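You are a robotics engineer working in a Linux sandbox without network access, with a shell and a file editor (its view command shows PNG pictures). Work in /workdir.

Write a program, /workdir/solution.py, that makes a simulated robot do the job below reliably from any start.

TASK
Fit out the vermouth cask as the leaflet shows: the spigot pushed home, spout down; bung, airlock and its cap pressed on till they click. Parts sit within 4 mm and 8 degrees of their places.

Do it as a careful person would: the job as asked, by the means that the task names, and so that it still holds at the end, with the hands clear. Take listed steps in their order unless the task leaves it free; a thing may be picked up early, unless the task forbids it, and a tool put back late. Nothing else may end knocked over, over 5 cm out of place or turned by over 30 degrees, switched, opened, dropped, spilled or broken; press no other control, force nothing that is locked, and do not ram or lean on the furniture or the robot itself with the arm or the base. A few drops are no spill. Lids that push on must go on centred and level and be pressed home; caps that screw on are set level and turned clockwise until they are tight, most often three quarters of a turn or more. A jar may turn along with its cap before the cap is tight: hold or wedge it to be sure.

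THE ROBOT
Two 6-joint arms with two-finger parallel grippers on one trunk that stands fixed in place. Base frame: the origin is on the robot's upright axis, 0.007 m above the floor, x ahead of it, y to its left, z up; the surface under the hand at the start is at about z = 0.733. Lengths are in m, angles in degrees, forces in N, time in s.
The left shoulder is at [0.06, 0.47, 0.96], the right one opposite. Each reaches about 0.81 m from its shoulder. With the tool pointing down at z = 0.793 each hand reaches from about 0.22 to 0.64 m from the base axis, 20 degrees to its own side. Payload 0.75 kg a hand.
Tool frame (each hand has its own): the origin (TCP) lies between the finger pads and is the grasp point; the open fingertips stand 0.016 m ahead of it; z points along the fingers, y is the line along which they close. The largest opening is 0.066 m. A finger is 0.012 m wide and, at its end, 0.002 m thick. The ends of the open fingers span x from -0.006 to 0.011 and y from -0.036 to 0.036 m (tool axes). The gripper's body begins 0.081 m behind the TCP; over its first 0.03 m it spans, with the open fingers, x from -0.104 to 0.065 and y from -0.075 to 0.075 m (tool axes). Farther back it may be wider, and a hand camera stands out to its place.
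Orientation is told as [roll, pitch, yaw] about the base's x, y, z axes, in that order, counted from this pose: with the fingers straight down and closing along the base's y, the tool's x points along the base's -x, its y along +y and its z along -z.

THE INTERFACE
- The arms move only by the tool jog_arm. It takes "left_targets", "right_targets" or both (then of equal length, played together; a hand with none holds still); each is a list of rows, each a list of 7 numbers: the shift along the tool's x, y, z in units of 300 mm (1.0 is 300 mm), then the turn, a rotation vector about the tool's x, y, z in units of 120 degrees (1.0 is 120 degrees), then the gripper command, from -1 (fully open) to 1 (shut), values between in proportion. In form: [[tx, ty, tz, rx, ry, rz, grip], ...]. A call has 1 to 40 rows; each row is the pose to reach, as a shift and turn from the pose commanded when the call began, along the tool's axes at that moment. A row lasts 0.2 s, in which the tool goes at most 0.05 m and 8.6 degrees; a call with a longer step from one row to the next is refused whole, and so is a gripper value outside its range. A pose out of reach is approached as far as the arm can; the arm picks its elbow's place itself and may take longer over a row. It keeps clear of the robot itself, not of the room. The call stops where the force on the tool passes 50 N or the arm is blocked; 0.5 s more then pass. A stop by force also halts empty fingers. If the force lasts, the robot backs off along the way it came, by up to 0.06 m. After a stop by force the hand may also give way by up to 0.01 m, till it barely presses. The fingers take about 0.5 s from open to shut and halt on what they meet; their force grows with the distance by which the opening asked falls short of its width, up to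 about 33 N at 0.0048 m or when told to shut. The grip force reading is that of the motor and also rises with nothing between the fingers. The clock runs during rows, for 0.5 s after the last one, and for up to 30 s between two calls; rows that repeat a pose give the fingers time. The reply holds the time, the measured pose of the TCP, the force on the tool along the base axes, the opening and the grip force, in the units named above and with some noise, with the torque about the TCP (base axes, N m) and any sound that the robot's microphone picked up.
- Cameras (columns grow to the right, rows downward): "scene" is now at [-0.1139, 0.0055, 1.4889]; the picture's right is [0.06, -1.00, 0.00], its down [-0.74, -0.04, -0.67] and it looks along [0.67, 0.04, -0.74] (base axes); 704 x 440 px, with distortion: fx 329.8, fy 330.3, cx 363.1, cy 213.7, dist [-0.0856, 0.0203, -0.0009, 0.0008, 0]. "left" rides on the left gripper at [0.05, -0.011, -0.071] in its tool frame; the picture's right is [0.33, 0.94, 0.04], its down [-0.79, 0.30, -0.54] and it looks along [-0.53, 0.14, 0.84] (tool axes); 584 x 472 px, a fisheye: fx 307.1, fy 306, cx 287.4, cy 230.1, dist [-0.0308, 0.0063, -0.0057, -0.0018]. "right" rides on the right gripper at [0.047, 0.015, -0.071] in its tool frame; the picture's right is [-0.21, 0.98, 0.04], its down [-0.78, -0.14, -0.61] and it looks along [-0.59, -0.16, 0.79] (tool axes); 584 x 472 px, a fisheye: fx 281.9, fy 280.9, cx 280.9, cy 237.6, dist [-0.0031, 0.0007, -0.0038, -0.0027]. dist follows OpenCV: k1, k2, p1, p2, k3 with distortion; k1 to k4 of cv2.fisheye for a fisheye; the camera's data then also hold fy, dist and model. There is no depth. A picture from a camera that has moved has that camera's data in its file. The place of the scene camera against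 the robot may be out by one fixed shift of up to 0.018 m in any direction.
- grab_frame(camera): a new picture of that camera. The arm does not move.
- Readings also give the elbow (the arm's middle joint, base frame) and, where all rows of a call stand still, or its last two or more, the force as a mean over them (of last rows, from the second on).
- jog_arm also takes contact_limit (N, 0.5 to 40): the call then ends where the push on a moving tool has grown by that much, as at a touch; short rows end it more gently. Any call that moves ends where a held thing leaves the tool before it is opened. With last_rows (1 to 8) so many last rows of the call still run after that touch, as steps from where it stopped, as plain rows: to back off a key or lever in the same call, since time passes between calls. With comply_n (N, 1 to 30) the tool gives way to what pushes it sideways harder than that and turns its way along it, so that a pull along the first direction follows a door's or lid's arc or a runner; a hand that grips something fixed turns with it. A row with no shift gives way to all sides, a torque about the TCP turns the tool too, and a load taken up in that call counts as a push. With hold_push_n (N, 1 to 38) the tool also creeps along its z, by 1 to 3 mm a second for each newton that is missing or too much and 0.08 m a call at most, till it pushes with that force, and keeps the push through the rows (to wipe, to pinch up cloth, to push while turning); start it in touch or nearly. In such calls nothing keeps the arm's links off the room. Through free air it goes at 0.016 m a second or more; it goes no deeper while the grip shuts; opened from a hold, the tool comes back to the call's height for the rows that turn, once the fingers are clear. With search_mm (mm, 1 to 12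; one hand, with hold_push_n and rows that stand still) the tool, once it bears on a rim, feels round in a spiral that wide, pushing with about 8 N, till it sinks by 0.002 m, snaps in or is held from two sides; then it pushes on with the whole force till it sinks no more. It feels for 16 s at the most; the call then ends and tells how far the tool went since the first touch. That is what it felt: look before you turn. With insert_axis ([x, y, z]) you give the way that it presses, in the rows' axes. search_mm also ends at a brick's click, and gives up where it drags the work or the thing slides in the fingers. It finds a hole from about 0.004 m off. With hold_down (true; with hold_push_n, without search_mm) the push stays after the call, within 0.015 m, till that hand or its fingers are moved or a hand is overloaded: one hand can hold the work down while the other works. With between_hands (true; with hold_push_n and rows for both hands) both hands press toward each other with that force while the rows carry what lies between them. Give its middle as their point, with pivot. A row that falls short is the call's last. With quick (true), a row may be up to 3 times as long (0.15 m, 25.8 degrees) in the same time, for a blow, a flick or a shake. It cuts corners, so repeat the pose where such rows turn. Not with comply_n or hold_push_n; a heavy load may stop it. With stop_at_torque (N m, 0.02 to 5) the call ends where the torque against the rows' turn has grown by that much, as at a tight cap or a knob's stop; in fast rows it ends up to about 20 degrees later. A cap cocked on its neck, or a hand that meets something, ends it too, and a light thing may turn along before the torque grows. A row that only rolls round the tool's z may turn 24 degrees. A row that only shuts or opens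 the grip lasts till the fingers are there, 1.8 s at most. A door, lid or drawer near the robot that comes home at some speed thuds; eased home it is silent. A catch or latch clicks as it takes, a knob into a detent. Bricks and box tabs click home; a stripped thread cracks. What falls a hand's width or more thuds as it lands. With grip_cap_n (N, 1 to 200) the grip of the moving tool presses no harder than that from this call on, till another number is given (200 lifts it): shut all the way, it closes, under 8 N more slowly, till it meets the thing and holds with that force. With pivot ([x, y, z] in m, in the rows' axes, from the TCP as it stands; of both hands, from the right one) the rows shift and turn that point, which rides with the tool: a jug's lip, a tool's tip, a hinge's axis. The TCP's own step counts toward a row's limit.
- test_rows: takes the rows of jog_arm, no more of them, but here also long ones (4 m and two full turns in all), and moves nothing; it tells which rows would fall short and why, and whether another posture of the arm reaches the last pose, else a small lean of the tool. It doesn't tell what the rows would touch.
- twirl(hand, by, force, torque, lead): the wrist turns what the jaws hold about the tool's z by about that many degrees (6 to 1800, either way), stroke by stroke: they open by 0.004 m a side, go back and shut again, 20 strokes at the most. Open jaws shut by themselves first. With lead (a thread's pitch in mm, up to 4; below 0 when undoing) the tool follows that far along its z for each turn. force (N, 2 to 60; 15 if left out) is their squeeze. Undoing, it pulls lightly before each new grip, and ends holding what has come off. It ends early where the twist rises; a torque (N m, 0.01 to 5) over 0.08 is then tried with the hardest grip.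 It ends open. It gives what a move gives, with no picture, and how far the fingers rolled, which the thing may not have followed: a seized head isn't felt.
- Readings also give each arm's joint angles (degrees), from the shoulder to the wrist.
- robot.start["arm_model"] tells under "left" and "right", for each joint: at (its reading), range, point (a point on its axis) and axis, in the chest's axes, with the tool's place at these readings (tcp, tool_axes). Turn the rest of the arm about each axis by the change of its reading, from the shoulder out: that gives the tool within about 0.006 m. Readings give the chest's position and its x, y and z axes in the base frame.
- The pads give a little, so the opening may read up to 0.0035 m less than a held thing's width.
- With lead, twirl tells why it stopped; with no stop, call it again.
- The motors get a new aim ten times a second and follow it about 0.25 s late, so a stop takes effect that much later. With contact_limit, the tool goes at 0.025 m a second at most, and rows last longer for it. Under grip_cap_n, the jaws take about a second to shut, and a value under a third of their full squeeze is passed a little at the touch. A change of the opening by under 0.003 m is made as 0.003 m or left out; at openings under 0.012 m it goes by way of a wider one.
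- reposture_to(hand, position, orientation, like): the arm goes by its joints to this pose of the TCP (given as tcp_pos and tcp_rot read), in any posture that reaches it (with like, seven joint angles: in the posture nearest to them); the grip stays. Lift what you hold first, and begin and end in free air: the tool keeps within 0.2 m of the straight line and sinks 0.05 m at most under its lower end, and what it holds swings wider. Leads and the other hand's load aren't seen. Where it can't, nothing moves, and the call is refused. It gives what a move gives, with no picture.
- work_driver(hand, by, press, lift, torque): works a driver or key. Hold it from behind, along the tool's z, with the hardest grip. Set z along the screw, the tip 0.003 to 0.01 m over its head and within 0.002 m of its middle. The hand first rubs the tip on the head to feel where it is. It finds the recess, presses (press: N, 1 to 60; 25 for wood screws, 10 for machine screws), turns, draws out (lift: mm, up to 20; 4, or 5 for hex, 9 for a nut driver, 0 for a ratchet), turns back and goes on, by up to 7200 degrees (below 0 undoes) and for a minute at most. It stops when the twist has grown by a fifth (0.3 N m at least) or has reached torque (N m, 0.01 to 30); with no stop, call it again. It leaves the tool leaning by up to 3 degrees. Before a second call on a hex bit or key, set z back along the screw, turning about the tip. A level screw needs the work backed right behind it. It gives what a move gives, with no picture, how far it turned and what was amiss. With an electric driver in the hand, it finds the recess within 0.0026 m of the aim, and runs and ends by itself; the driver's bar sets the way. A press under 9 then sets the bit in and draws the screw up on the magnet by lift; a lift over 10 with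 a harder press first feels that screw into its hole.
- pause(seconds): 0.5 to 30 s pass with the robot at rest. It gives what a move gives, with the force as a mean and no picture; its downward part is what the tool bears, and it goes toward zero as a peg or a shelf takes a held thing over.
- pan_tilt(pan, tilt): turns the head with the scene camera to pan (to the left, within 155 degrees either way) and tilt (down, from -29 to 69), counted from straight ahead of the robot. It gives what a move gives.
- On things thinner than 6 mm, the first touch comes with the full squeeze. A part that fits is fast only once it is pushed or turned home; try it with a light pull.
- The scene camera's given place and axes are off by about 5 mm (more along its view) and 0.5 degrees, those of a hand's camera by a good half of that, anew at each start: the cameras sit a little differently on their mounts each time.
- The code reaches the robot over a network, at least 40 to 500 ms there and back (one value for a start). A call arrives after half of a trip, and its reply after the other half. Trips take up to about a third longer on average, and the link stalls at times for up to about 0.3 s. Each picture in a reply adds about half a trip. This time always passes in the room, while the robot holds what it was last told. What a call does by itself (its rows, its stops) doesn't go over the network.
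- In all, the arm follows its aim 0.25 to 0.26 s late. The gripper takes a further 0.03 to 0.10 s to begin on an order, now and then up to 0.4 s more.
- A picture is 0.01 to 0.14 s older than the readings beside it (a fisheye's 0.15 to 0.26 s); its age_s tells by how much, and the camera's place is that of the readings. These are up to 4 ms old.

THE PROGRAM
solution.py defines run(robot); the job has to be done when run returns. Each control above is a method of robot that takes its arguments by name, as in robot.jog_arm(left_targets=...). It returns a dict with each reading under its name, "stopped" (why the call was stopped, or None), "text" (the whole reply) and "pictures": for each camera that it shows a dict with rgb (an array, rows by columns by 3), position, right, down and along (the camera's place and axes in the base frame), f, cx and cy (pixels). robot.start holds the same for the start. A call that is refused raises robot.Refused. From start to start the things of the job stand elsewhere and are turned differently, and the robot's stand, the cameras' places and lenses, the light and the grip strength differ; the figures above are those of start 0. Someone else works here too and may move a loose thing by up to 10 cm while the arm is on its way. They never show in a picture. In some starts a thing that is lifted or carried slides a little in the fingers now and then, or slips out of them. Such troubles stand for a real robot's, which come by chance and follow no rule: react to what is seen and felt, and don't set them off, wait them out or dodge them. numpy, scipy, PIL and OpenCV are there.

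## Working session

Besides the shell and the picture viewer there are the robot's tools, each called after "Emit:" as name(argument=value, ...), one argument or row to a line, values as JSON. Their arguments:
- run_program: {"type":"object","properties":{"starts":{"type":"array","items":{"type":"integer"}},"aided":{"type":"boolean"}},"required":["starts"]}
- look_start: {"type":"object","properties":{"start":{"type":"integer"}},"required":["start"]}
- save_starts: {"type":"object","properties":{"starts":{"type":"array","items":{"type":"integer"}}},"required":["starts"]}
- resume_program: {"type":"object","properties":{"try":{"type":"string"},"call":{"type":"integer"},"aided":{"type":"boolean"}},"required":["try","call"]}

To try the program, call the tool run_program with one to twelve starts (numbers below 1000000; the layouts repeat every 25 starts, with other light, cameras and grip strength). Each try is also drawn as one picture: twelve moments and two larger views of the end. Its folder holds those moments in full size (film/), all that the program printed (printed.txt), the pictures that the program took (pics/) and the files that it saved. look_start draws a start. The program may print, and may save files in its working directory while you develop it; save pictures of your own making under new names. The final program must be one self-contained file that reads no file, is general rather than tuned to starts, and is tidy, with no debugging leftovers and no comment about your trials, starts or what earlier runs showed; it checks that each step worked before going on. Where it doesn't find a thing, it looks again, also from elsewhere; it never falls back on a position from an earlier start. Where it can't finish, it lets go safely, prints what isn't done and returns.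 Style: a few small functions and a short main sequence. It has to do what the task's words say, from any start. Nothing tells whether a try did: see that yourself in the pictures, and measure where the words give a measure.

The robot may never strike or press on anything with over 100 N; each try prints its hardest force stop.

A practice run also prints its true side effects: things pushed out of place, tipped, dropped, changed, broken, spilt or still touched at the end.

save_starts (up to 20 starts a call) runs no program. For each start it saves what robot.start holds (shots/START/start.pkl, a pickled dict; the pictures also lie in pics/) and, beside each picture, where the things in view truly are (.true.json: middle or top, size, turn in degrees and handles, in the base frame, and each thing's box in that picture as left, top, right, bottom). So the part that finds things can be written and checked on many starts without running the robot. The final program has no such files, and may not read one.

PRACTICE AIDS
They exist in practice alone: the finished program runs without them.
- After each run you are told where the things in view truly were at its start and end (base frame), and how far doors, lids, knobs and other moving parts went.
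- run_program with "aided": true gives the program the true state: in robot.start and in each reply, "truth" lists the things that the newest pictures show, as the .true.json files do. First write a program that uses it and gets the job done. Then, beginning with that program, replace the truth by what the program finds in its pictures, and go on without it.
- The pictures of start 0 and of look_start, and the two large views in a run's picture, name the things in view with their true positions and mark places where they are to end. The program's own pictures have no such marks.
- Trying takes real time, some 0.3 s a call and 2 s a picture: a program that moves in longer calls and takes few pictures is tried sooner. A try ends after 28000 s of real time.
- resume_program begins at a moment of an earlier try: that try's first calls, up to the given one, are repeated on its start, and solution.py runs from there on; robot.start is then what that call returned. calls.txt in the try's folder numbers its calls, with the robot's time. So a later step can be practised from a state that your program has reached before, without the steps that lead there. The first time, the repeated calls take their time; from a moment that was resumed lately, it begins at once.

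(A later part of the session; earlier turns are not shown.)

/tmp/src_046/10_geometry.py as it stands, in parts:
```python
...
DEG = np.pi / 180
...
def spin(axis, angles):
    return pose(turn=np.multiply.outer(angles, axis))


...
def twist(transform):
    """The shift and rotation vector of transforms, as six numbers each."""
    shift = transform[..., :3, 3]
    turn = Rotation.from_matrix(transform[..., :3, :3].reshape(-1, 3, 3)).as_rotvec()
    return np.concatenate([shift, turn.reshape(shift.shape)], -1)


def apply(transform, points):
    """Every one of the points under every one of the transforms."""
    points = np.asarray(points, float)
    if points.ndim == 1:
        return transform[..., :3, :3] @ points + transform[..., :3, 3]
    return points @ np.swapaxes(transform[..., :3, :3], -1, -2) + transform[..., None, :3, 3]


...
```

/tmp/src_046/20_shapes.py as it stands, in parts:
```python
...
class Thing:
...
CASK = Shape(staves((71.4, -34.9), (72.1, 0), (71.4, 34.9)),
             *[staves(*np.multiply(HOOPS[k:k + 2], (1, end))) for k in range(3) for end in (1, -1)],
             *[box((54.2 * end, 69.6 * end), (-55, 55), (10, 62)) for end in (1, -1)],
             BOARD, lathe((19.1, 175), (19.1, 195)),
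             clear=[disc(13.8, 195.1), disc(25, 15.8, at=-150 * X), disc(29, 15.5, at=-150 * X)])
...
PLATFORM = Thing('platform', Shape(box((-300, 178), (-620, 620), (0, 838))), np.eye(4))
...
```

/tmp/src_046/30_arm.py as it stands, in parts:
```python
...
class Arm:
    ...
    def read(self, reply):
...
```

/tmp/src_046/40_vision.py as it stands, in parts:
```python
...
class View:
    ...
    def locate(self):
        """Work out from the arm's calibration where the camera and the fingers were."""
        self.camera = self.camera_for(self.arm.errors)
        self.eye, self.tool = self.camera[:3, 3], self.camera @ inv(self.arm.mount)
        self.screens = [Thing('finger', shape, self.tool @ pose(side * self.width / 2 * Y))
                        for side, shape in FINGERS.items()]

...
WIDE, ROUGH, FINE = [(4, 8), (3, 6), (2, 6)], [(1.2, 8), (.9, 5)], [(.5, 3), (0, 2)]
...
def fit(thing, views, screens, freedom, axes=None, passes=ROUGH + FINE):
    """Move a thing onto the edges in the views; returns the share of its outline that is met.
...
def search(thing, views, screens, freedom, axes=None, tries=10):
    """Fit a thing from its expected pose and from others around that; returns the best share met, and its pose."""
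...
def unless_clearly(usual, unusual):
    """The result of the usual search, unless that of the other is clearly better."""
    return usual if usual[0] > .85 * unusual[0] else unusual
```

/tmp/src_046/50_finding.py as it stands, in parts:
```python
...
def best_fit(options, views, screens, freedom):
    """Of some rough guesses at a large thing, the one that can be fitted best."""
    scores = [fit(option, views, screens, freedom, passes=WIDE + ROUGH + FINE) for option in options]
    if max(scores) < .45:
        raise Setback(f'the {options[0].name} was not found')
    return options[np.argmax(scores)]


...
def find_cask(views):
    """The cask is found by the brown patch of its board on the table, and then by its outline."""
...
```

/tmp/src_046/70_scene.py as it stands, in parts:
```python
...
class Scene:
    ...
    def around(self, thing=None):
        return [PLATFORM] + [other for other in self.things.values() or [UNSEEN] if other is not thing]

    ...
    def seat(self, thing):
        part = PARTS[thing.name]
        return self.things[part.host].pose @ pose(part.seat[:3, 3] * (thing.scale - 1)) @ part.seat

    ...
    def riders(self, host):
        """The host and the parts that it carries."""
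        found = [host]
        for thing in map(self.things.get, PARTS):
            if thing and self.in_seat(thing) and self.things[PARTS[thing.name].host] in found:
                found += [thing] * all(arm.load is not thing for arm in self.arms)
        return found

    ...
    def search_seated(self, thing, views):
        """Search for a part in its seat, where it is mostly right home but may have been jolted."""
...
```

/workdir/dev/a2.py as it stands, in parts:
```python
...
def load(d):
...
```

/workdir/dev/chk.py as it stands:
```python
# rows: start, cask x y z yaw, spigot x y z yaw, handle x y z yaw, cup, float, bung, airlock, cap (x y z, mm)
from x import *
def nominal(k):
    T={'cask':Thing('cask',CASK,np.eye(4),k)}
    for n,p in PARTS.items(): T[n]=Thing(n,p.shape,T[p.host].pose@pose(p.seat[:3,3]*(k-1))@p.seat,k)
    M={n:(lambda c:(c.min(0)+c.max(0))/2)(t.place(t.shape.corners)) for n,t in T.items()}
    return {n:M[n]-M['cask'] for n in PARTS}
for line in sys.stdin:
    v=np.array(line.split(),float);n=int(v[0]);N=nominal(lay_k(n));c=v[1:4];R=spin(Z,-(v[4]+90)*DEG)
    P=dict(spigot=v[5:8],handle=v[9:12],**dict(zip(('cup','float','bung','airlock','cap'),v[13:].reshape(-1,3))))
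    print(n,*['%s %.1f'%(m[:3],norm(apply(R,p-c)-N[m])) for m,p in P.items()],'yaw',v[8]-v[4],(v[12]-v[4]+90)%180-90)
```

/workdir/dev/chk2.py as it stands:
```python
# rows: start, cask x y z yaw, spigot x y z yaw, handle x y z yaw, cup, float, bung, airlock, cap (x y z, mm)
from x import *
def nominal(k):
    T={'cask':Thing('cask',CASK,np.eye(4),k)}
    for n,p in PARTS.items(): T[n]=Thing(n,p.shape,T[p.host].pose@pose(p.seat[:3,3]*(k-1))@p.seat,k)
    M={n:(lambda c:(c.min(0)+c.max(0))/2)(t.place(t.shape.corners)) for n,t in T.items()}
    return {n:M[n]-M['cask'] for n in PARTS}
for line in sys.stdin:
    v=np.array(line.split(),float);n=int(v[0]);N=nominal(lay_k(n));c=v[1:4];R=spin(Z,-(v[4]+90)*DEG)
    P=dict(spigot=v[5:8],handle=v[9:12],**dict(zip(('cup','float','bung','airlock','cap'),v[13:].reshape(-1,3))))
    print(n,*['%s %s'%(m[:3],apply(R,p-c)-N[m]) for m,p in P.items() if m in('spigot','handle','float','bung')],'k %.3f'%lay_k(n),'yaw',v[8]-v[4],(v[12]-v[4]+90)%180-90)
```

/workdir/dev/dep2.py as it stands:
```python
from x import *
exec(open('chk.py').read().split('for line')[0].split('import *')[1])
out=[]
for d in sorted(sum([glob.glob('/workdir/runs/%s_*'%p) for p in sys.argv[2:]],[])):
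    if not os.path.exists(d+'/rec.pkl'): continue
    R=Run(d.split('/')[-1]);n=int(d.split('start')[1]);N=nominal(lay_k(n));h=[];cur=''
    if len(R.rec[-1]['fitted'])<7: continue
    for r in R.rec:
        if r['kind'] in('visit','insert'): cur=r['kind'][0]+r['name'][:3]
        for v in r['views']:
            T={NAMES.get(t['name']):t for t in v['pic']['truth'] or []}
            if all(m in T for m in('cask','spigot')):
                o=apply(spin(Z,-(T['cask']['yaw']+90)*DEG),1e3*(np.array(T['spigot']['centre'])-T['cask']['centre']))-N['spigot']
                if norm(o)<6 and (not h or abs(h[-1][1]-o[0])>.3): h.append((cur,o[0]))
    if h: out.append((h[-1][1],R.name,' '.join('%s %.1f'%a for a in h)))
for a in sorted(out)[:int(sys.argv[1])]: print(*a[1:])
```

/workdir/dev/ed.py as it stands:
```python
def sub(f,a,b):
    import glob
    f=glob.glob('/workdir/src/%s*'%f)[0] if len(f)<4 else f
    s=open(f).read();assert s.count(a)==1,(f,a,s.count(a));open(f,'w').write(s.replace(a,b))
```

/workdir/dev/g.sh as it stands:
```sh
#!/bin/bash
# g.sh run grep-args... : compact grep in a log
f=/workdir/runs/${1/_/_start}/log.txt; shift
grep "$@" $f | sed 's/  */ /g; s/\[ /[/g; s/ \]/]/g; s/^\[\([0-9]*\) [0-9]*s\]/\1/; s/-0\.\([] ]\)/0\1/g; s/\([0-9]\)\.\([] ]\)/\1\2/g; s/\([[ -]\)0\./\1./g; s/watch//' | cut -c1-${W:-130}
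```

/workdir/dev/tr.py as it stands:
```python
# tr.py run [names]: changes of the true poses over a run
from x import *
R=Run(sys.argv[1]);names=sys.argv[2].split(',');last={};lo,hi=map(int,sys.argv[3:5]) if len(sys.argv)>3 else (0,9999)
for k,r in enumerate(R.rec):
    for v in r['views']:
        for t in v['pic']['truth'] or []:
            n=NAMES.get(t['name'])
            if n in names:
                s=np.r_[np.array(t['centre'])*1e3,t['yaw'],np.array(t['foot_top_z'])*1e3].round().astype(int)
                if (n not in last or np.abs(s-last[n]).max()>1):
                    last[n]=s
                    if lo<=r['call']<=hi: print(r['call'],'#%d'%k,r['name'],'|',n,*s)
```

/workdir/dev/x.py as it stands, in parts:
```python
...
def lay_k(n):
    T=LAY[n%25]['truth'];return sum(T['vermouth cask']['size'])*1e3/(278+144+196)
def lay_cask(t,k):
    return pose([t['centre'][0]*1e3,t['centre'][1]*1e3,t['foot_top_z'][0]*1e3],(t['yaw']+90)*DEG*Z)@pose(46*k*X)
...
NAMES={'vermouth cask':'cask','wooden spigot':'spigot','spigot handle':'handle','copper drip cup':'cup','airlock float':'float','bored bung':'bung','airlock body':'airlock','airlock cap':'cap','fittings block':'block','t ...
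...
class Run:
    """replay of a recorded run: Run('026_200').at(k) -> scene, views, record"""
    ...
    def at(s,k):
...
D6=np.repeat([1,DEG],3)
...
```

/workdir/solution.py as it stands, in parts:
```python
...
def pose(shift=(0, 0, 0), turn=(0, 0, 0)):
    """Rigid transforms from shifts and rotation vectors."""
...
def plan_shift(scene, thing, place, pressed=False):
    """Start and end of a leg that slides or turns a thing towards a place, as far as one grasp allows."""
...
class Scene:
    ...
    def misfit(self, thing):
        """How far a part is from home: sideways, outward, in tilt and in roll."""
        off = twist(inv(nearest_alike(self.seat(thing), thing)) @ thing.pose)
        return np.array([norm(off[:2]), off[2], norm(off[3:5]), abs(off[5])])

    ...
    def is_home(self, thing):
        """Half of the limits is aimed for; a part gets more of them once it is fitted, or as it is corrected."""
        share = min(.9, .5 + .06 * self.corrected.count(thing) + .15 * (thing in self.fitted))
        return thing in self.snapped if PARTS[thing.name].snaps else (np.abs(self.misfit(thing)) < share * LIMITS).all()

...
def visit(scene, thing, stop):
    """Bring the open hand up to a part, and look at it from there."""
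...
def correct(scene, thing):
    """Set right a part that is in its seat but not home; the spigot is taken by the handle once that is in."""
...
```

```bash
cd /workdir/dev; cat > dep3.py <<'E'
from x import *
from multiprocessing import Pool
exec(open('chk.py').read().split('for line')[0].split('import *')[1])
def one(d):
    R=Run(d.split('/')[-1]);n=int(d.split('start')[1])
    if len(R.rec[-1]['fitted'])<7: return
    last=None
    for r in R.rec:
        for v in r['views']:
            T={NAMES.get(t['name']):t for t in v['pic']['truth'] or []}
            if all(m in T for m in('cask','spigot','handle')): last=T
    if not last: return
    Rz=spin(Z,-(last['cask']['yaw']+90)*DEG);o=[apply(Rz,1e3*(np.array(last[m]['centre'])-last['cask']['centre']))[0]+c*lay_k(n) for m,c in(('spigot',69.65),('handle',104.6))]
    k=max(i for i,r in enumerate(R.rec) if r['kind']=='watch' and r['name']=='spigot')
    R.rec[k].setdefault('top',None);S,V,_=R.at(k);t=S.things['spigot'];sight=V,[o_ for o_ in S.around() if o_ not in S.riders(t)]
    met,place=unless_clearly(search(t,*sight,(1,1,2,1.5,1.5,15),t.pose,12),search(t,*sight,(3,3,4,10,10,35),t.pose,32))
    m2,p2=S.search_seated(t,V)
    return np.r_[n,-(o[0]+o[1])/2,met,twist(inv(S.seat(t))@place)/D6,m2,twist(inv(S.seat(t))@p2)[2]]
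if __name__=='__main__':
    D=[d for d in sorted(glob.glob('/workdir/runs/03[89]_*')+glob.glob('/workdir/runs/04[0-6]_*')) if os.path.exists(d+'/rec.pkl')]
    A=np.array([r for r in Pool(2).map(one,D,1) if r is not None]);A=A[A[:,1].argsort()];np.set_printoptions(precision=2)
    for r in A[-14:]: print(r)
    print('mean',A.mean(0));print('sd',A.std(0));print('free z',A[:,5].round(1));print('used z',A[:,-1].round(1));print(np.polyfit(A[:,1],A[:,5],1),(A[:,5]-A[:,1]).std())
E
python dep3.py
```

```text
[709.     0.58   0.52  -1.1   -0.09  -0.16  -0.19  -1.4   -0.07   0.49  -0.06]
[401.     0.61   0.43  -0.2    0.27   0.07   0.14  -0.36   0.57   0.42   0.02]
[500.     0.64   0.48  -1.04  -0.12   0.49  -0.22  -0.45  -0.78   0.43   0.09]
[505.     0.69   0.49  -0.87   0.43   0.85  -0.35  -0.79   1.32   0.44   0.28]
[501.     0.72   0.55  -0.61   0.14  -0.81   0.18  -1.19   0.15   0.51  -0.6 ]
[705.     0.77   0.49  -0.95   0.13   1.29  -0.06  -1.26   0.16   0.51   1.41]
[718.     0.78   0.47  -1.34  -0.15   0.69  -0.2   -1.17   0.58   0.42   0.16]
[706.     0.81   0.5   -1.4   -0.08   1.15   0.02  -1.65   0.75   0.5    1.15]
[761.     0.98   0.49  -0.78  -0.14   1.04  -0.23  -2.73   1.07   0.46   0.9 ]
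[736.     1.1    0.48  -0.53  -0.07   1.18  -0.16  -0.6    0.04   0.49   1.26]
[719.     1.12   0.52  -0.69  -0.23   0.48  -0.05  -1.35  -0.16   0.47   0.19]
[701.     1.59   0.46  -0.58  -0.07   1.39  -0.4   -0.64   2.65   0.43   0.07]
[717.     1.66   0.56   0.28   0.19   2.35   0.19  -1.98   0.17   0.55   2.29]
[419.     1.76   0.47   0.47  -0.35   1.34  -0.32  -1.84   0.18   0.48   1.55]
mean [589.67  -2.32   0.5   -0.76   0.02   0.46  -0.08  -1.3    0.54   0.47   0.3 ]
sd [128.2   18.86   0.04   0.49   0.29   0.57   0.27   0.68   0.91   0.04   0.51]
free z [ 0.6  0.7  0.1  0.6  0.6  0.6  0.7 -1.2 -0.7  0.4  0.6  0.2  0.3  0.1  0.7 -0.1  0.7  0.1  0.5  0.4 -0.4  0.8 -0.7  0.8  0.5  0.3  0.3  0.4 -0.3  0.7  0.6  0.7  0.5  0.2  0.8  0.8  0.7  0.8  0.3
 -0.1  0.1  0.8  0.5 -0.2  0.1  0.5  0.9 -0.8  1.3  0.7  1.2  1.   1.2  0.5  1.4  2.3  1.3]
used z [ 0.7  0.1  0.1  0.4  0.2  0.2  0.2 -1.2 -0.6  0.4  0.2  0.1  0.1  0.4  0.3 -0.1  0.2  0.1  0.6  0.2 -0.1  0.5 -0.3  0.2  0.4  0.3  0.1  0.3  0.7  0.4  0.7  0.1  0.2  0.1  0.6  0.2  0.3  0.2  0.1
  0.2  0.2  0.4  0.2 -0.1  0.   0.1  0.3 -0.6  1.4  0.2  1.2  0.9  1.3  0.2  0.1  2.3  1.6]
[-0.    0.46] 18.88549846898798
```

```bash
cd /workdir/dev; python - <<'E'
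from ed import sub
sub('80',"pose((-1.5, 0, -1.5)) @ inv(spigot.pose)","pose((-1.5, 0, -3)) @ inv(spigot.pose)")
sub('80','''def correct(scene, thing):
    """Set right a part that is in its seat but not home; the spigot is taken by the handle once that is in."""''','''def correct(scene, thing, slack=np.inf):
    """Set right a part that is in its seat but not home, or that stands out by more than the slack.

    The spigot is taken by the handle once that is in."""''')
sub('80',"    if not scene.is_home(thing):\n        scene.corrected","    if not scene.is_home(thing) or scene.misfit(thing)[1] > slack:\n        scene.corrected")
sub('80',"""    handle = scene.things['handle']
    if not scene.fitted:""","""    if not scene.fitted:""")
sub('80',"    visit(scene, handle, plan_shift(scene, handle, handle.pose)[0])\n","    correct(scene, scene.things['spigot'], slack=1)  # pressing the other parts on can shake it loose\n")
E
cat build.sh; ./build.sh dev; sed -i 's/slack=1)  #/slack=-9)  #/' ../solution.py; grep -n "slack=" ../solution.py
```

```text
#!/bin/bash
# build.sh [dev]
cd /workdir; cat src/*.py > solution.py
[ "$1" = dev ] && cat dev/tail.py $2 >> solution.py
python3 -m py_compile solution.py && wc -l solution.py; rm -rf __pycache__
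1604 solution.py
797:def stances(thing, slack=.01):
1417:def correct(scene, thing, slack=np.inf):
1487:    correct(scene, scene.things['spigot'], slack=-9)  # pressing the other parts on can shake it loose
```

Emit:
run_program(
  starts=[419,701,717,719,729,730,733,739],
  aided=true,
)

```text
start 419: the program ran to its end; ended at 696 s after 324 calls; force stops 0; side effects: none; picture: runs/048_start419/film.png
truly, at the start (base frame, m): vermouth cask middle [0.35, 0.024, 0.833], turned -82.0 degrees; wooden spigot middle [0.452, 0.143, 0.748], turned -157.0 degrees; spigot handle middle [0.284, -0.142, 0.755], turned 63.0 degrees; copper drip cup middle [0.25, 0.198, 0.749], turned -85.0 degrees; airlock float middle [0.348, -0.085, 0.761], turned -145.0 degrees; bored bung middle [0.33, -0.191, 0.748], turned -179.0 degrees; airlock body middle [0.315, -0.255, 0.754], turned -157.0 degrees; airlock cap middle [0.464, -0.306, 0.748], turned -95.0 degrees; fittings block middle [0.476, -0.166, 0.746], turned -101.0 degrees; tap rest middle [0.375, 0.274, 0.756], turned -133.0 degrees; leaflet middle [0.602, 0.309, 0.877], turned -80.0 degrees
truly, at the end (base frame, m): vermouth cask middle [0.35, 0.024, 0.833], turned -82.0 degrees; wooden spigot middle [0.282, 0.015, 0.806], turned -83.0 degrees; spigot handle middle [0.247, 0.01, 0.828], turned -82.0 degrees; copper drip cup middle [0.247, 0.01, 0.761], turned 89.0 degrees; airlock float middle [0.395, 0.03, 0.981], turned 161.0 degrees; bored bung middle [0.395, 0.03, 0.932], turned -91.0 degrees; airlock body middle [0.395, 0.03, 0.962], turned -105.0 degrees; airlock cap middle [0.395, 0.03, 1.001], turned -129.0 degrees; tap rest middle [0.375, 0.274, 0.756], turned -133.0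 degrees; leaflet middle [0.602, 0.309, 0.877], turned -80.0 degrees
All parts are fitted.
cupL > spiL _ spiL > spiL hanR > bunR > airR > floR > capR > hanR | fitted 6 | real 1121 cpu 177

start 701: the program ran to its end; ended at 708 s after 314 calls; force stops 0; side effects: none; picture: runs/048_start701/film.png
truly, at the start (base frame, m): vermouth cask middle [0.392, 0.012, 0.834], turned -103.0 degrees; wooden spigot middle [0.401, 0.299, 0.754], turned -97.0 degrees; spigot handle middle [0.342, 0.23, 0.761], turned 36.0 degrees; copper drip cup middle [0.218, -0.342, 0.754], turned -88.0 degrees; airlock float middle [0.239, -0.222, 0.766], turned 152.0 degrees; bored bung middle [0.237, -0.063, 0.754], turned 136.0 degrees; airlock body middle [0.514, -0.171, 0.76], turned -89.0 degrees; airlock cap middle [0.502, 0.188, 0.754], turned 28.0 degrees; fittings block middle [0.406, -0.249, 0.78], turned -88.0 degrees; tap rest middle [0.437, 0.236, 0.761], turned -99.0 degrees; leaflet middle [0.657, 0.129, 0.87], turned -100.0 degrees
truly, at the end (base frame, m): vermouth cask middle [0.392, 0.011, 0.834], turned -102.0 degrees; wooden spigot middle [0.329, 0.025, 0.808], turned -103.0 degrees; spigot handle middle [0.296, 0.033, 0.83], turned -103.0 degrees; copper drip cup middle [0.298, 0.032, 0.766], turned 56.0 degrees; airlock float middle [0.434, 0.003, 0.975], turned 53.0 degrees; bored bung middle [0.434, 0.002, 0.928], turned 43.0 degrees; airlock body middle [0.434, 0.002, 0.957], turned -94.0 degrees; airlock cap middle [0.434, 0.002, 0.993], turned 65.0 degrees; fittings block middle [0.406, -0.249, 0.78], turned -88.0 degrees; tap rest middle [0.437, 0.236, 0.761], turned -99.0 degrees
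All parts are fitted.
cupR > spiL > spiL hanL > bunR > airR > floR > capL > hanL | fitted 6 | real 1077 cpu 148

start 717: the program ran to its end; ended at 659 s after 347 calls; force stops 0; side effects: none; picture: runs/048_start717/film.png
truly, at the start (base frame, m): vermouth cask middle [0.411, 0.058, 0.851], turned -79.0 degrees; wooden spigot middle [0.568, 0.239, 0.759], turned -48.0 degrees; spigot handle middle [0.435, -0.205, 0.767], turned 51.0 degrees; copper drip cup middle [0.303, 0.215, 0.76], turned 32.0 degrees; airlock float middle [0.395, -0.293, 0.773], turned -138.0 degrees; bored bung middle [0.349, -0.213, 0.76], turned 68.0 degrees; airlock body middle [0.315, -0.083, 0.766], turned 45.0 degrees; airlock cap middle [0.493, -0.067, 0.76], turned 30.0 degrees; tap rest middle [0.411, 0.27, 0.768], turned -108.0 degrees
truly, at the end (base frame, m): vermouth cask middle [0.411, 0.058, 0.851], turned -79.0 degrees; wooden spigot middle [0.339, 0.044, 0.821], turned -79.0 degrees; spigot handle middle [0.301, 0.036, 0.846], turned 101.0 degrees; copper drip cup middle [0.301, 0.037, 0.773], turned -126.0 degrees; airlock float middle [0.461, 0.068, 1.012], turned -53.0 degrees; bored bung middle [0.46, 0.067, 0.958], turned 161.0 degrees; airlock body middle [0.46, 0.067, 0.991], turned 131.0 degrees; airlock cap middle [0.46, 0.067, 1.033], turned 10.0 degrees; tap rest middle [0.411, 0.27, 0.768], turned -108.0 degrees
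All parts are fitted.
cupL > spiL > spiR hanR > bunR > bunL airL > floR > capR > hanL | fitted 6 | real 1091 cpu 152

start 719: the program ran to its end; ended at 724 s after 323 calls; force stops 0; side effects: none; picture: runs/048_start719/film.png
truly, at the start (base frame, m): vermouth cask middle [0.35, 0.024, 0.833], turned -82.0 degrees; wooden spigot middle [0.454, 0.139, 0.748], turned -155.0 degrees; spigot handle middle [0.284, -0.142, 0.755], turned 63.0 degrees; copper drip cup middle [0.25, 0.198, 0.749], turned -85.0 degrees; airlock float middle [0.348, -0.085, 0.761], turned -145.0 degrees; bored bung middle [0.33, -0.191, 0.748], turned -179.0 degrees; airlock body middle [0.315, -0.255, 0.754], turned -157.0 degrees; airlock cap middle [0.464, -0.306, 0.748], turned -95.0 degrees; tap rest middle [0.375, 0.274, 0.756], turned -133.0 degrees; leaflet middle [0.602, 0.309, 0.877], turned -80.0 degrees; fittings block middle [0.476, -0.166, 0.746], turned -101.0 degrees
truly, at the end (base frame, m): vermouth cask middle [0.349, 0.023, 0.833], turned -83.0 degrees; wooden spigot middle [0.282, 0.015, 0.806], turned -82.0 degrees; spigot handle middle [0.246, 0.01, 0.828], turned -83.0 degrees; copper drip cup middle [0.247, 0.011, 0.761], turned 85.0 degrees; airlock float middle [0.394, 0.029, 0.981], turned 174.0 degrees; bored bung middle [0.395, 0.029, 0.932], turned -87.0 degrees; airlock body middle [0.395, 0.029, 0.962], turned -106.0 degrees; airlock cap middle [0.395, 0.029, 1.001], turned -128.0 degrees; tap rest middle [0.375, 0.274, 0.756], turned -133.0 degrees; leaflet middle [0.602, 0.309, 0.877], turned -80.0 degrees
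All parts are fitted.
cupL > spiL _ spiL > spiL hanR > hanR bunR > airR > floR > capR > hanR | fitted 6 | real 1149 cpu 178

start 729: the program ran to its end; ended at 830 s after 391 calls; force stops 0; side effects: none; picture: runs/048_start729/film.png
truly, at the start (base frame, m): vermouth cask middle [0.332, 0.129, 0.832], turned -103.0 degrees; wooden spigot middle [0.265, 0.392, 0.752], turned -177.0 degrees; spigot handle middle [0.593, -0.083, 0.758], turned 102.0 degrees; copper drip cup middle [0.314, -0.15, 0.752], turned -25.0 degrees; airlock float middle [0.263, -0.045, 0.764], turned -17.0 degrees; bored bung middle [0.473, -0.242, 0.752], turned -54.0 degrees; airlock body middle [0.324, -0.266, 0.757], turned 21.0 degrees; airlock cap middle [0.22, 0.311, 0.752], turned -38.0 degrees; fittings block middle [0.477, -0.091, 0.75], turned -52.0 degrees; tap rest middle [0.338, 0.299, 0.759], turned -136.0 degrees
truly, at the end (base frame, m): vermouth cask middle [0.333, 0.129, 0.832], turned -103.0 degrees; wooden spigot middle [0.269, 0.144, 0.806], turned -103.0 degrees; spigot handle middle [0.236, 0.152, 0.828], turned 76.0 degrees; copper drip cup middle [0.235, 0.152, 0.763], turned -171.0 degrees; tap rest middle [0.338, 0.299, 0.759], turned -136.0 degrees; leaflet middle [0.601, 0.286, 0.868], turned -81.0 degrees
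All parts are fitted.
cupR _ cupL > spiL > spiL spiL hanR > hanL bunR > airR > floL > capL > hanL | fitted 6 | real 1245 cpu 158

start 730: the program ran to its end; ended at 707 s after 329 calls; force stops 0; side effects: none; picture: runs/048_start730/film.png
truly, at the start (base frame, m): vermouth cask middle [0.341, 0.093, 0.843], turned -81.0 degrees; wooden spigot middle [0.382, 0.257, 0.762], turned 28.0 degrees; spigot handle middle [0.293, -0.033, 0.769], turned 140.0 degrees; copper drip cup middle [0.217, 0.365, 0.762], turned -167.0 degrees; airlock float middle [0.572, -0.088, 0.774], turned 180.0 degrees; bored bung middle [0.445, -0.213, 0.762], turned -86.0 degrees; airlock body middle [0.227, -0.156, 0.768], turned 104.0 degrees; airlock cap middle [0.374, -0.153, 0.762], turned 26.0 degrees; fittings block middle [0.45, -0.092, 0.76], turned -79.0 degrees; tap rest middle [0.331, 0.349, 0.769], turned -79.0 degrees; leaflet middle [0.553, 0.363, 0.878], turned -81.0 degrees
truly, at the end (base frame, m): vermouth cask middle [0.341, 0.093, 0.843], turned -81.0 degrees; wooden spigot middle [0.277, 0.082, 0.817], turned -81.0 degrees; spigot handle middle [0.243, 0.077, 0.838], turned 98.0 degrees; copper drip cup middle [0.245, 0.077, 0.774], turned 39.0 degrees; airlock float middle [0.382, 0.099, 0.984], turned -138.0 degrees; bored bung middle [0.384, 0.099, 0.937], turned -128.0 degrees; airlock body middle [0.384, 0.099, 0.966], turned -89.0 degrees; airlock cap middle [0.384, 0.099, 1.003], turned 54.0 degrees; tap rest middle [0.331, 0.349, 0.769], turned -79.0 degrees; leaflet middle [0.553, 0.363, 0.878], turned -81.0 degrees
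All parts are fitted.
cupL > spiL > spiL hanR > bunR > airR > floR > capL > hanL hanL | fitted 7 | real 1104 cpu 154

start 733: the program ran to its end; ended at 856 s after 410 calls; force stops 0; side effects: none; picture: runs/048_start733/film.png
truly, at the start (base frame, m): vermouth cask middle [0.405, 0.203, 0.84], turned -91.0 degrees; wooden spigot middle [0.51, 0.49, 0.749], turned -36.0 degrees; spigot handle middle [0.289, -0.095, 0.756], turned -59.0 degrees; copper drip cup middle [0.325, 0.411, 0.749], turned -138.0 degrees; airlock float middle [0.371, 0.069, 0.762], turned -144.0 degrees; bored bung middle [0.431, -0.207, 0.749], turned 3.0 degrees; airlock body middle [0.593, 0.025, 0.755], turned 49.0 degrees; airlock cap middle [0.366, -0.214, 0.749], turned -87.0 degrees; fittings block middle [0.497, -0.112, 0.747], turned -45.0 degrees; tap rest middle [0.418, 0.379, 0.757], turned -136.0 degrees; leaflet middle [0.687, 0.3, 0.866], turned -85.0 degrees
truly, at the end (base frame, m): vermouth cask middle [0.405, 0.203, 0.84], turned -91.0 degrees; wooden spigot middle [0.331, 0.204, 0.811], turned -91.0 degrees; spigot handle middle [0.291, 0.205, 0.835], turned -91.0 degrees; copper drip cup middle [0.292, 0.205, 0.762], turned 109.0 degrees; airlock float middle [0.455, 0.201, 1.001], turned 148.0 degrees; bored bung middle [0.454, 0.202, 0.948], turned -151.0 degrees; airlock body middle [0.454, 0.202, 0.98], turned 72.0 degrees; airlock cap middle [0.454, 0.202, 1.022], turned 34.0 degrees; tap rest middle [0.418, 0.379, 0.757], turned -136.0 degrees
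Looking again, because no hand can take the cup to its seat
All parts are fitted.
! cupL > spiL > spiL hanL > bunR _ bunL > airL > floL > capR _ capL > hanL | fitted 6 | real 1265 cpu 215

start 739: the program ran to its end; ended at 711 s after 324 calls; force stops 0; side effects: none; picture: runs/048_start739/film.png
truly, at the start (base frame, m): vermouth cask middle [0.347, 0.046, 0.837], turned 180.0 degrees; wooden spigot middle [0.38, 0.348, 0.756], turned 162.0 degrees; spigot handle middle [0.32, -0.237, 0.763], turned 3.0 degrees; copper drip cup middle [0.273, 0.309, 0.756], turned 9.0 degrees; airlock float middle [0.613, -0.064, 0.768], turned -93.0 degrees; bored bung middle [0.203, -0.276, 0.756], turned -91.0 degrees; airlock body middle [0.498, -0.016, 0.762], turned -50.0 degrees; airlock cap middle [0.295, -0.307, 0.756], turned -60.0 degrees; fittings block middle [0.419, -0.267, 0.782], turned -151.0 degrees; tap rest middle [0.486, 0.225, 0.763], turned -90.0 degrees; leaflet middle [0.684, 0.194, 0.873], turned -99.0 degrees
truly, at the end (base frame, m): vermouth cask middle [0.347, 0.045, 0.837], turned 180.0 degrees; wooden spigot middle [0.348, 0.111, 0.811], turned 179.0 degrees; spigot handle middle [0.348, 0.145, 0.832], turned 180.0 degrees; copper drip cup middle [0.348, 0.143, 0.768], turned 169.0 degrees; airlock float middle [0.347, 0.001, 0.98], turned -83.0 degrees; bored bung middle [0.347, 0.001, 0.933], turned 106.0 degrees; airlock body middle [0.347, 0.001, 0.961], turned -176.0 degrees; airlock cap middle [0.347, 0.001, 0.999], turned 32.0 degrees; fittings block middle [0.419, -0.267, 0.782], turned -151.0 degrees; tap rest middle [0.486, 0.225, 0.763], turned -90.0 degrees
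All parts are fitted.
cupL > spiL > spiL hanR _ hanL > bunR > airR > floR > capR > hanL | fitted 6 | real 1093 cpu 153
```

```bash
cd /workdir/dev; python chk2.py <<'E' | cut -c1-52
419 350 24 833 -82 282 15 806 -83 247 10 828 -82
701 392 11 834 -102 329 25 808 -103 296 33 830 -103
717 411 58 851 -79 339 44 821 -79 301 36 846 101
719 349 23 833 -83 282 15 806 -82 246 10 828 -83
729 333 129 832 -103 269 144 806 -103 236 152 828 76
730 341 93 843 -81 277 82 817 -81 243 77 838 98
733 405 203 840 -91 331 204 811 -91 291 205 835 -91
739 347 45 837 180 348 111 811 179 348 145 832 180
E
sed -i "s/\['fitted'\])<7/['fitted'])<6/" dep.py dep2.py dep3.py; python dep2.py 10 048; for r in 730 733; do echo; tail -16 ../runs/048_start$r/log.txt | grep -v " cask " | sed 's/  */ /g' | cut -c1-140; done; ./g.sh 048_733 -m3 "STOCK\|SETBACK" | head; W=600 ./g.sh 048_733 STOCK; python tr.py 048_729 bung,airlock,float,cap | tail -4; tail -30 ../runs/048_start729/log.txt | grep -i "snap\|cap seat" | cut -c1-170
```

```text
419 spi [ 0.6  0.6 -1.3] han [-0.   0.5 -3.5] k 0.99
701 spi [ 0.8  0.6 -1.7] han [-0.3  1.6 -2.5] k 0.93
717 spi [ 1.6 -0.  -2.2] han [ 0.4 -0.6 -3.3] k 1.07
719 spi [ 1.7  0.2 -1.3] han [ 0.1 -0.4 -3.5] k 0.99
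729 spi [ 0.4  0.2 -1.4] han [-0.3  0.6 -2.5] k 0.95
730 spi [ 0.9 -0.9 -1.6] han [-0.5 -0.5 -3.5] k 0.94
733 spi [ 0.7 -0.3 -1.3] han [-1.8  0.  -3.3] k 1.07
739 spi [ 0.4  1.  -1.4] han [-0.3  1.  -3.5] k 0.95
048_739 ispi 0.4 ibun 1.4 icap 0.4
048_419 ispi 0.2 vspi 0.6
048_729 vspi 0.6
048_733 vspi 0.7
048_730 ispi 0.5 vspi 1.0 iair 0.1 vhan 0.9
048_701 vspi -0.2 vspi 1.0
048_717 vspi 1.6 ihan 0.6 ibun 1.4
048_719 ispi 0.2 vspi 0.6 ibun 1.7

[302 656s] settle 4 [-2.9 0.6 0.1 0.1 -0.2 0.3] F [-11.2 15.8 2.7]
[306 662s] watch#65 spigot seat [0.51, 0.53, 0.46] [-0.6 0.7 0.3 -0.2 -0.1 0.6] misfit [-0.6 0.7 0.3 -0.2 -0.1 0.6]
[306 662s] watch#66 handle seat [0.56, 0.56, 0.53] [ 0.3 -0.3 0.6 0. 0.1 -4.9] misfit [ 0.3 0.3 -0. -0.1 -0. -5.2]
[306 662s] VISIT#67 handle left cost 1.1 tilt 1 h 29 w 31.9 at [241. 82. 821.] q [-65. 22. 99. -1. 58. 106.]
[310 668s] watch#68 spigot seat [0.56, 0.55, 0.49] [-0. -0.2 -0.1 0.1 -0.1 0.5] misfit [-0.6 0.5 0.3 -0.1 -0.2 1.1]
[310 668s] watch#69 handle seat [0.53, 0.6, 0.51] [-0.1 0.1 0. -0. 0. 0. ] misfit [ 0.2 0.4 -0. -0.1 0. -5.1]
[313 675s] settle 2 [-0.4 -0.6 0.6 0.2 0.1 -0. ] F [ 0.3 -0.9 6. ]
[314 676s] width 31.1
[315 676s] watch#70 handle hand [0.59, 0.61] [-0.5 -0.7 -0.3 0.1 0.1 -0. ] misfit [ 0.6 -0.3 0.2 -0.2 0.1 -5.1]
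[321 687s] settle 4 [-2.7 0.6 0. 0.1 -0.2 0.3] F [ 3.1 -12.1 0.6]
[325 693s] watch#71 spigot seat [0.51, 0.53, 0.47] [-0.1 0.9 0.4 -0.1 -0. -0.1] misfit [-0.1 0.9 0.4 -0.1 -0. -0.1]
[325 693s] watch#72 handle seat [0.54, 0.56, 0.51] [ 0.2 -0.6 0.5 0.1 0.3 -1.1] misfit [ 0.1 -0.1 -0. 0.1 0. -1.4]
[329 707s] END cupL > spiL > spiL hanR > bunR > airR > floR > capL > hanL hanL fitted 7

[381 803s] push 30 F [ 5. -2.9 26.2] [ 0.9 0.2 1. -0.2 0.1 0. ] w 33.2
[382 804s] push 0 F [-2.2 1.2 -1.2] [ 0.4 0. 1.2 -0.3 0.2 0. ] w 33.2
[386 810s] watch#70 cap seat [0.79, 0.79, 0.68] [-0.3 -0.2 -1.1 0.2 -0.1 0.5] misfit [ 0.1 -0.1 0.1 -0.1 0.1 -0.5]
[386 810s] VISIT#71 handle left cost 1.0 tilt 1 h 33 w 36.0 at [293. 208. 815.] q [-49. 10. 118. 2. 51. -49.]
[392 826s] watch#72 spigot seat [0.47, 0.48, 0.43] [-0.2 -0.1 -0. 0.4 0.7 -0. ] misfit [-1.2 -0.1 0.1 0.1 -0.7 -0.1]
[392 826s] watch#73 handle seat [0.45, 0.45, 0.45] [ 0.6 0.3 0. -0.1 0.2 1.3] misfit [ 0.8 0.2 -0. -0. 0.2 1.6]
[396 833s] settle 3 [-0.2 0.5 -0.3 -0. 0.1 -0. ] F [ 1.4 -1.6 6.2]
[397 835s] width 35.3
[398 835s] watch#74 handle hand [0.47, 0.52] [ 0.2 0.1 0.4 -0.1 -0.3 0.1] misfit [ 0.8 0.1 -0.4 -0.2 0.5 1.4]
[404 844s] settle 4 [ 2.7 -0.5 0.1 -0.1 0.5 -0.2] F [-11.3 8.4 2.2]
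[408 849s] watch#75 spigot seat [0.44, 0.48, 0.42] [-0.9 0. 0.1 0.1 -0.6 0.4] misfit [-0.9 0. 0.1 0.1 -0.6 0.4]
[408 849s] watch#76 handle seat [0.54, 0.55, 0.5] [1.3 0.6 0.6 0.5 1.1 0.4] misfit [1.3 1. 0. 0.4 0.5 0.7]
[410 856s] END ! cupL > spiL > spiL hanL > bunR _ bunL > airL > floL > capR _ capL > hanL fitted 6
61 STOCK#1 cask [504 204 841] z1.00; leaflet [667 303 866] z1.00; table [500 0 711] z1.00; block [498 -108 747] z-1.00; rest [417 
61 SETBACK no hand can take the cup to its seat ['run', 'assemble', 'fit_parts', 'plan_carry'] [66.0, 66.0]
121 STOCK#3 cask [405 206 841] z1.00; missing []
61 STOCK#1 cask [504 204 841] z1.00; leaflet [667 303 866] z1.00; table [500 0 711] z1.00; block [498 -108 747] z-1.00; rest [417 383 757] z1.00; cup [324 414 748] z1.00; spigot [508 494 749] z0.02; handle [291 -92 757] z1.00; bung [433 -203 749] z1.00; float [372 72 763] z1.00; cap [368 -210 749] z1.00; airlock [594 30 756] z-.00; missing []
121 STOCK#3 cask [405 206 841] z1.00; missing []
353 #70 cap | cap 375 118 1015 145 1003 1028
355 #71 cap | cap 376 119 1008 145 995 1020
358 #72 cap | cap 375 119 994 145 982 1007
369 #73 cap | cap 375 119 993 146 981 1005
[364 777s]    TEXT jog_arm ['heard: snap']
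[369 785s]   watch#73 cap seat [0.79, 0.78, 0.73] [-0.6 -0.  -0.8 -0.   0.1  0.3] misfit [0.1 0.1 0.1 0.  0.  0.1]
```

```bash
cd /workdir/dev; cat > fc.py <<'E'
from x import *
import x
from multiprocessing import Pool
def views_of(R,k):
    S,V,_=R.at(k);E=R.rec[[i for i,r in enumerate(R.rec) if r['kind']=='stock'][0]]['arms']
    for a,e in zip(S.arms,E): a.errors=e['errors']
    for v in V: v.locate()
    return V
def one(a):
    R=Run(a[0]);V=views_of(R,a[1]);t=[v.truth['cask'] for v in V if 'cask' in v.truth][0];T=lay_cask(t,lay_k(int(a[0].split('_')[1].replace('start',''))));out=[]
    def bf(options,views,screens,freedom):
        for o in options:
            g=twist(inv(T)@o.pose)/D6;s=fit(o,views,screens,freedom,passes=WIDE+ROUGH+FINE);e=twist(inv(T)@o.pose)/D6
            out.append('%s->%s %.2f'%(g[[0,1,5]].round(),e[[0,1,5]].round(),s))
        return options[0]
    x.best_fit=bf;find_cask(V);print(a,*out,sep='\n  ',flush=True)
if __name__=='__main__': Pool(2).map(one,[('048_733',0),('048_733',2),('043_711',5),('048_739',0)],1)
E
python fc.py
```

```text
('048_733', 0)
  [-46.   3.   1.]->[-21.   2.   0.] 0.31
  [-143.    1. -179.]->[-134.    2.  180.] 0.22
  [  14. -289.  147.]->[  10. -283.  135.] 0.13
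  [  62. -320.  -33.]->[  59. -318.  -37.] 0.11
  [-98. 188. 171.]->[-90. 202. 163.] 0.14
  [-59. 183.  -9.]->[-55. 178. -19.] 0.13
('048_733', 2)
  [-13.   4.   1.]->[-0.  3. -0.] 0.77
  [-113.    2. -179.]->[-118.    4.  180.] 0.24
  [  14. -289.  147.]->[  12. -291.  145.] 0.13
  [  71. -323.  -33.]->[  60. -325.  -36.] 0.11
  [-116.  191.  171.]->[-115.  196.  172.] 0.14
  [-59. 183.  -9.]->[-63. 186. -15.] 0.14
('043_711', 5)
  [-93.  -2. 178.]->[-86.  -3. 180.] 0.22
  [38. -7. -2.]->[33. -4.  3.] 0.22
  [ 283. -501.    8.]->[ 292. -487.   12.] 0.18
  [ 184. -516. -172.]->[ 202. -503. -164.] 0.15
  [ 169. -251.   86.]->[ 159. -260.   80.] 0.13
  [ 151. -356.  -94.]->[ 165. -364.  -84.] 0.12
('048_739', 0)
  [ -95.    7. -178.]->[-95.   9. 180.] 0.25
  [5. 9. 2.]->[-3.  7. -0.] 0.85
  [-208.  110.  124.]->[-205.  103.  121.] 0.17
  [-152.   26.  -56.]->[-142.   26.  -55.] 0.21
  [-239.  169.  -53.]->[-218.  181.  -49.] 0.16
  [-306.  252.  127.]->[-306.  261.  130.] 0.18
```

```bash
cd /workdir/dev; cat > fc2.py <<'E'
from fc import *
def one(a):
    try:
        R=Run(a[0]);R.rec[a[1]].setdefault('top',None);V=views_of(R,a[1]);t=[v.truth['cask'] for v in V if 'cask' in v.truth][0];T=lay_cask(t,lay_k(int(a[0].split('start')[1])))
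    except Exception as e: return
    x.best_fit=lambda o,*k:o;G=np.array([twist(inv(T)@o.pose)/D6 for o in find_cask(V)]);i=norm(G[:,[0,1,5]],axis=1).argmin()
    return a,i,G[i,[0,1,5]]
if __name__=='__main__':
    C=[]
    for d in sorted(glob.glob('/workdir/runs/03[89]_*')+glob.glob('/workdir/runs/04[0-68]_*')):
        if os.path.exists(d+'/rec.pkl'):
            n=d.split('/')[-1];C+=[(n,i) for i,r in enumerate(Run(n).rec) if r['kind']=='survey'][:3]
    A=[r for r in Pool(2).map(one,C,1) if r];pickle.dump(A,open('/tmp/guess.pkl','wb'));print(len(A));G=np.array([r[2] for r in A]);print(G.mean(0),G.std(0),np.bincount([r[1] for r in A]))
    for r in sorted(A,key=lambda r:-norm(r[2]))[:12]: print(*r)
E
time timeout 570 python fc2.py
```

```text
107
[ 1.5 -0.1  0.1] [12.4  4.3  1.6] [54 49  1  3]
('048_start733', 0) 1 [-46.3   3.1   1. ]
('039_start419', 44) 1 [-38.8   1.   -1.2]
('043_start711', 5) 1 [35.2 -5.9 -2. ]
('043_start711', 0) 1 [-30.9  -1.5   0.4]
('039_start407', 0) 1 [-21.6   8.9   4.6]
('044_start711', 0) 1 [-21.4  -1.8   0.4]
('045_start711', 0) 0 [-21.4  -1.8   0.4]
('044_start706', 0) 0 [-16.1  10.2   3.8]
('040_start520', 37) 0 [-16.  -10.2  -3.8]
('044_start707', 0) 1 [-13.1  13.1   4.6]
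('041_start500', 0) 0 [18.1 -0.6 -2.8]
('044_start700', 0) 0 [18.2  2.4  0.6]
real	1m34.410s
user	2m53.283s
sys	0m7.022s
```

```bash
cd /workdir/dev; python - <<'E'
from ed import sub
sub('50',"""    return best_fit([Thing('cask', CASK, guess) for guess in guesses], views, [PLATFORM], (20, 20, 10, 0, 0, 10, .06))
""","""    options = [Thing('cask', CASK, guess @ pose(ahead * X)) for guess, ahead in product(guesses, range(-60, 61, 30))]
    return best_fit(options, views, [PLATFORM], (20, 20, 10, 0, 0, 10, .06))
""")
E
cat > fc3.py <<'E'
from fc import *
def one(a):
    R=Run(a[0]);R.rec[a[1]].setdefault('top',None);V=views_of(R,a[1]);t=[v.truth['cask'] for v in V if 'cask' in v.truth][0];k=lay_k(int(a[0].split('start')[1]));T=lay_cask(t,k);t0=time.time()
    def bf(options,views,screens,freedom):
        s=np.array([fit(o,views,screens,freedom,passes=WIDE+ROUGH+FINE) for o in options]);E=np.array([twist(inv(T)@o.pose)/D6 for o in options]);ok=norm(E[:,[0,1,5]],axis=1)<13
        print(*a,'best %.2f'%s.max(),E[s.argmax(),[0,1,5]].round(),'k %.3f'%(options[s.argmax()].scale/k),'good',(s>s.max()-.03).sum(),'wrong %.2f'%s[~ok].max(),'%.0fs'%(time.time()-t0),flush=True)
    x.best_fit=bf;find_cask(V)
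if __name__=='__main__':
    A=sorted(pickle.load(open('/tmp/guess.pkl','rb')),key=lambda r:-norm(r[2]));Pool(2).map(one,[r[0] for r in A[:10]+A[10::10]],1)
E
timeout 570 python fc3.py
```

```text
048_start733 0 best 0.79 [-0.  3.  0.] k 1.000 good 2 wrong 0.31 15s
039_start419 44 best 0.72 [-0. -0. -0.] k 0.998 good 2 wrong 0.59 17s
043_start711 5 best 0.78 [-3. -3. -0.] k 1.000 good 2 wrong 0.29 14s
043_start711 0 best 0.80 [-4. -3. -1.] k 1.000 good 2 wrong 0.30 16s
039_start407 0 best 0.77 [-2.  0. -0.] k 1.000 good 2 wrong 0.25 16s
044_start711 0 best 0.80 [-3. -3. -1.] k 1.000 good 3 wrong 0.24 16s
045_start711 0 best 0.80 [-3. -2. -0.] k 1.000 good 3 wrong 0.26 15s
044_start706 0 best 0.82 [-5.  2.  0.] k 0.999 good 2 wrong 0.40 14s
040_start520 37 best 0.73 [-7. -2. -0.] k 0.999 good 2 wrong 0.65 15s
044_start707 0 best 0.79 [-2.  0. -0.] k 1.001 good 2 wrong 0.25 15s
041_start500 0 best 0.81 [ 7.  3. -0.] k 1.000 good 2 wrong 0.66 17s
041_start500 4 best 0.80 [ 7.  3. -0.] k 1.000 good 2 wrong 0.69 16s
048_start733 2 best 0.77 [-0.  3. -0.] k 1.000 good 2 wrong 0.37 15s
040_start515 0 best 0.79 [ 4. -1.  0.] k 0.998 good 2 wrong 0.33 16s
043_start715 0 best 0.77 [ 3. -1.  0.] k 0.997 good 3 wrong 0.62 17s
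041_start523 0 best 0.81 [ 1. -0.  1.] k 0.999 good 2 wrong 0.43 19s
046_start738 0 best 0.81 [ 6. -4. -1.] k 1.001 good 3 wrong 0.27 17s
043_start722 4 best 0.78 [ 2. -3. -0.] k 0.999 good 3 wrong 0.60 18s
043_start523 18 best 0.80 [ 1. -1. -0.] k 1.000 good 2 wrong 0.32 17s
044_start710 0 best 0.78 [-5.  5. -0.] k 1.001 good 3 wrong 0.61 18s
```

```bash
cd /workdir/dev; ./build.sh dev; cp -r ../src /tmp/src_049
```

```text
1605 solution.py
```

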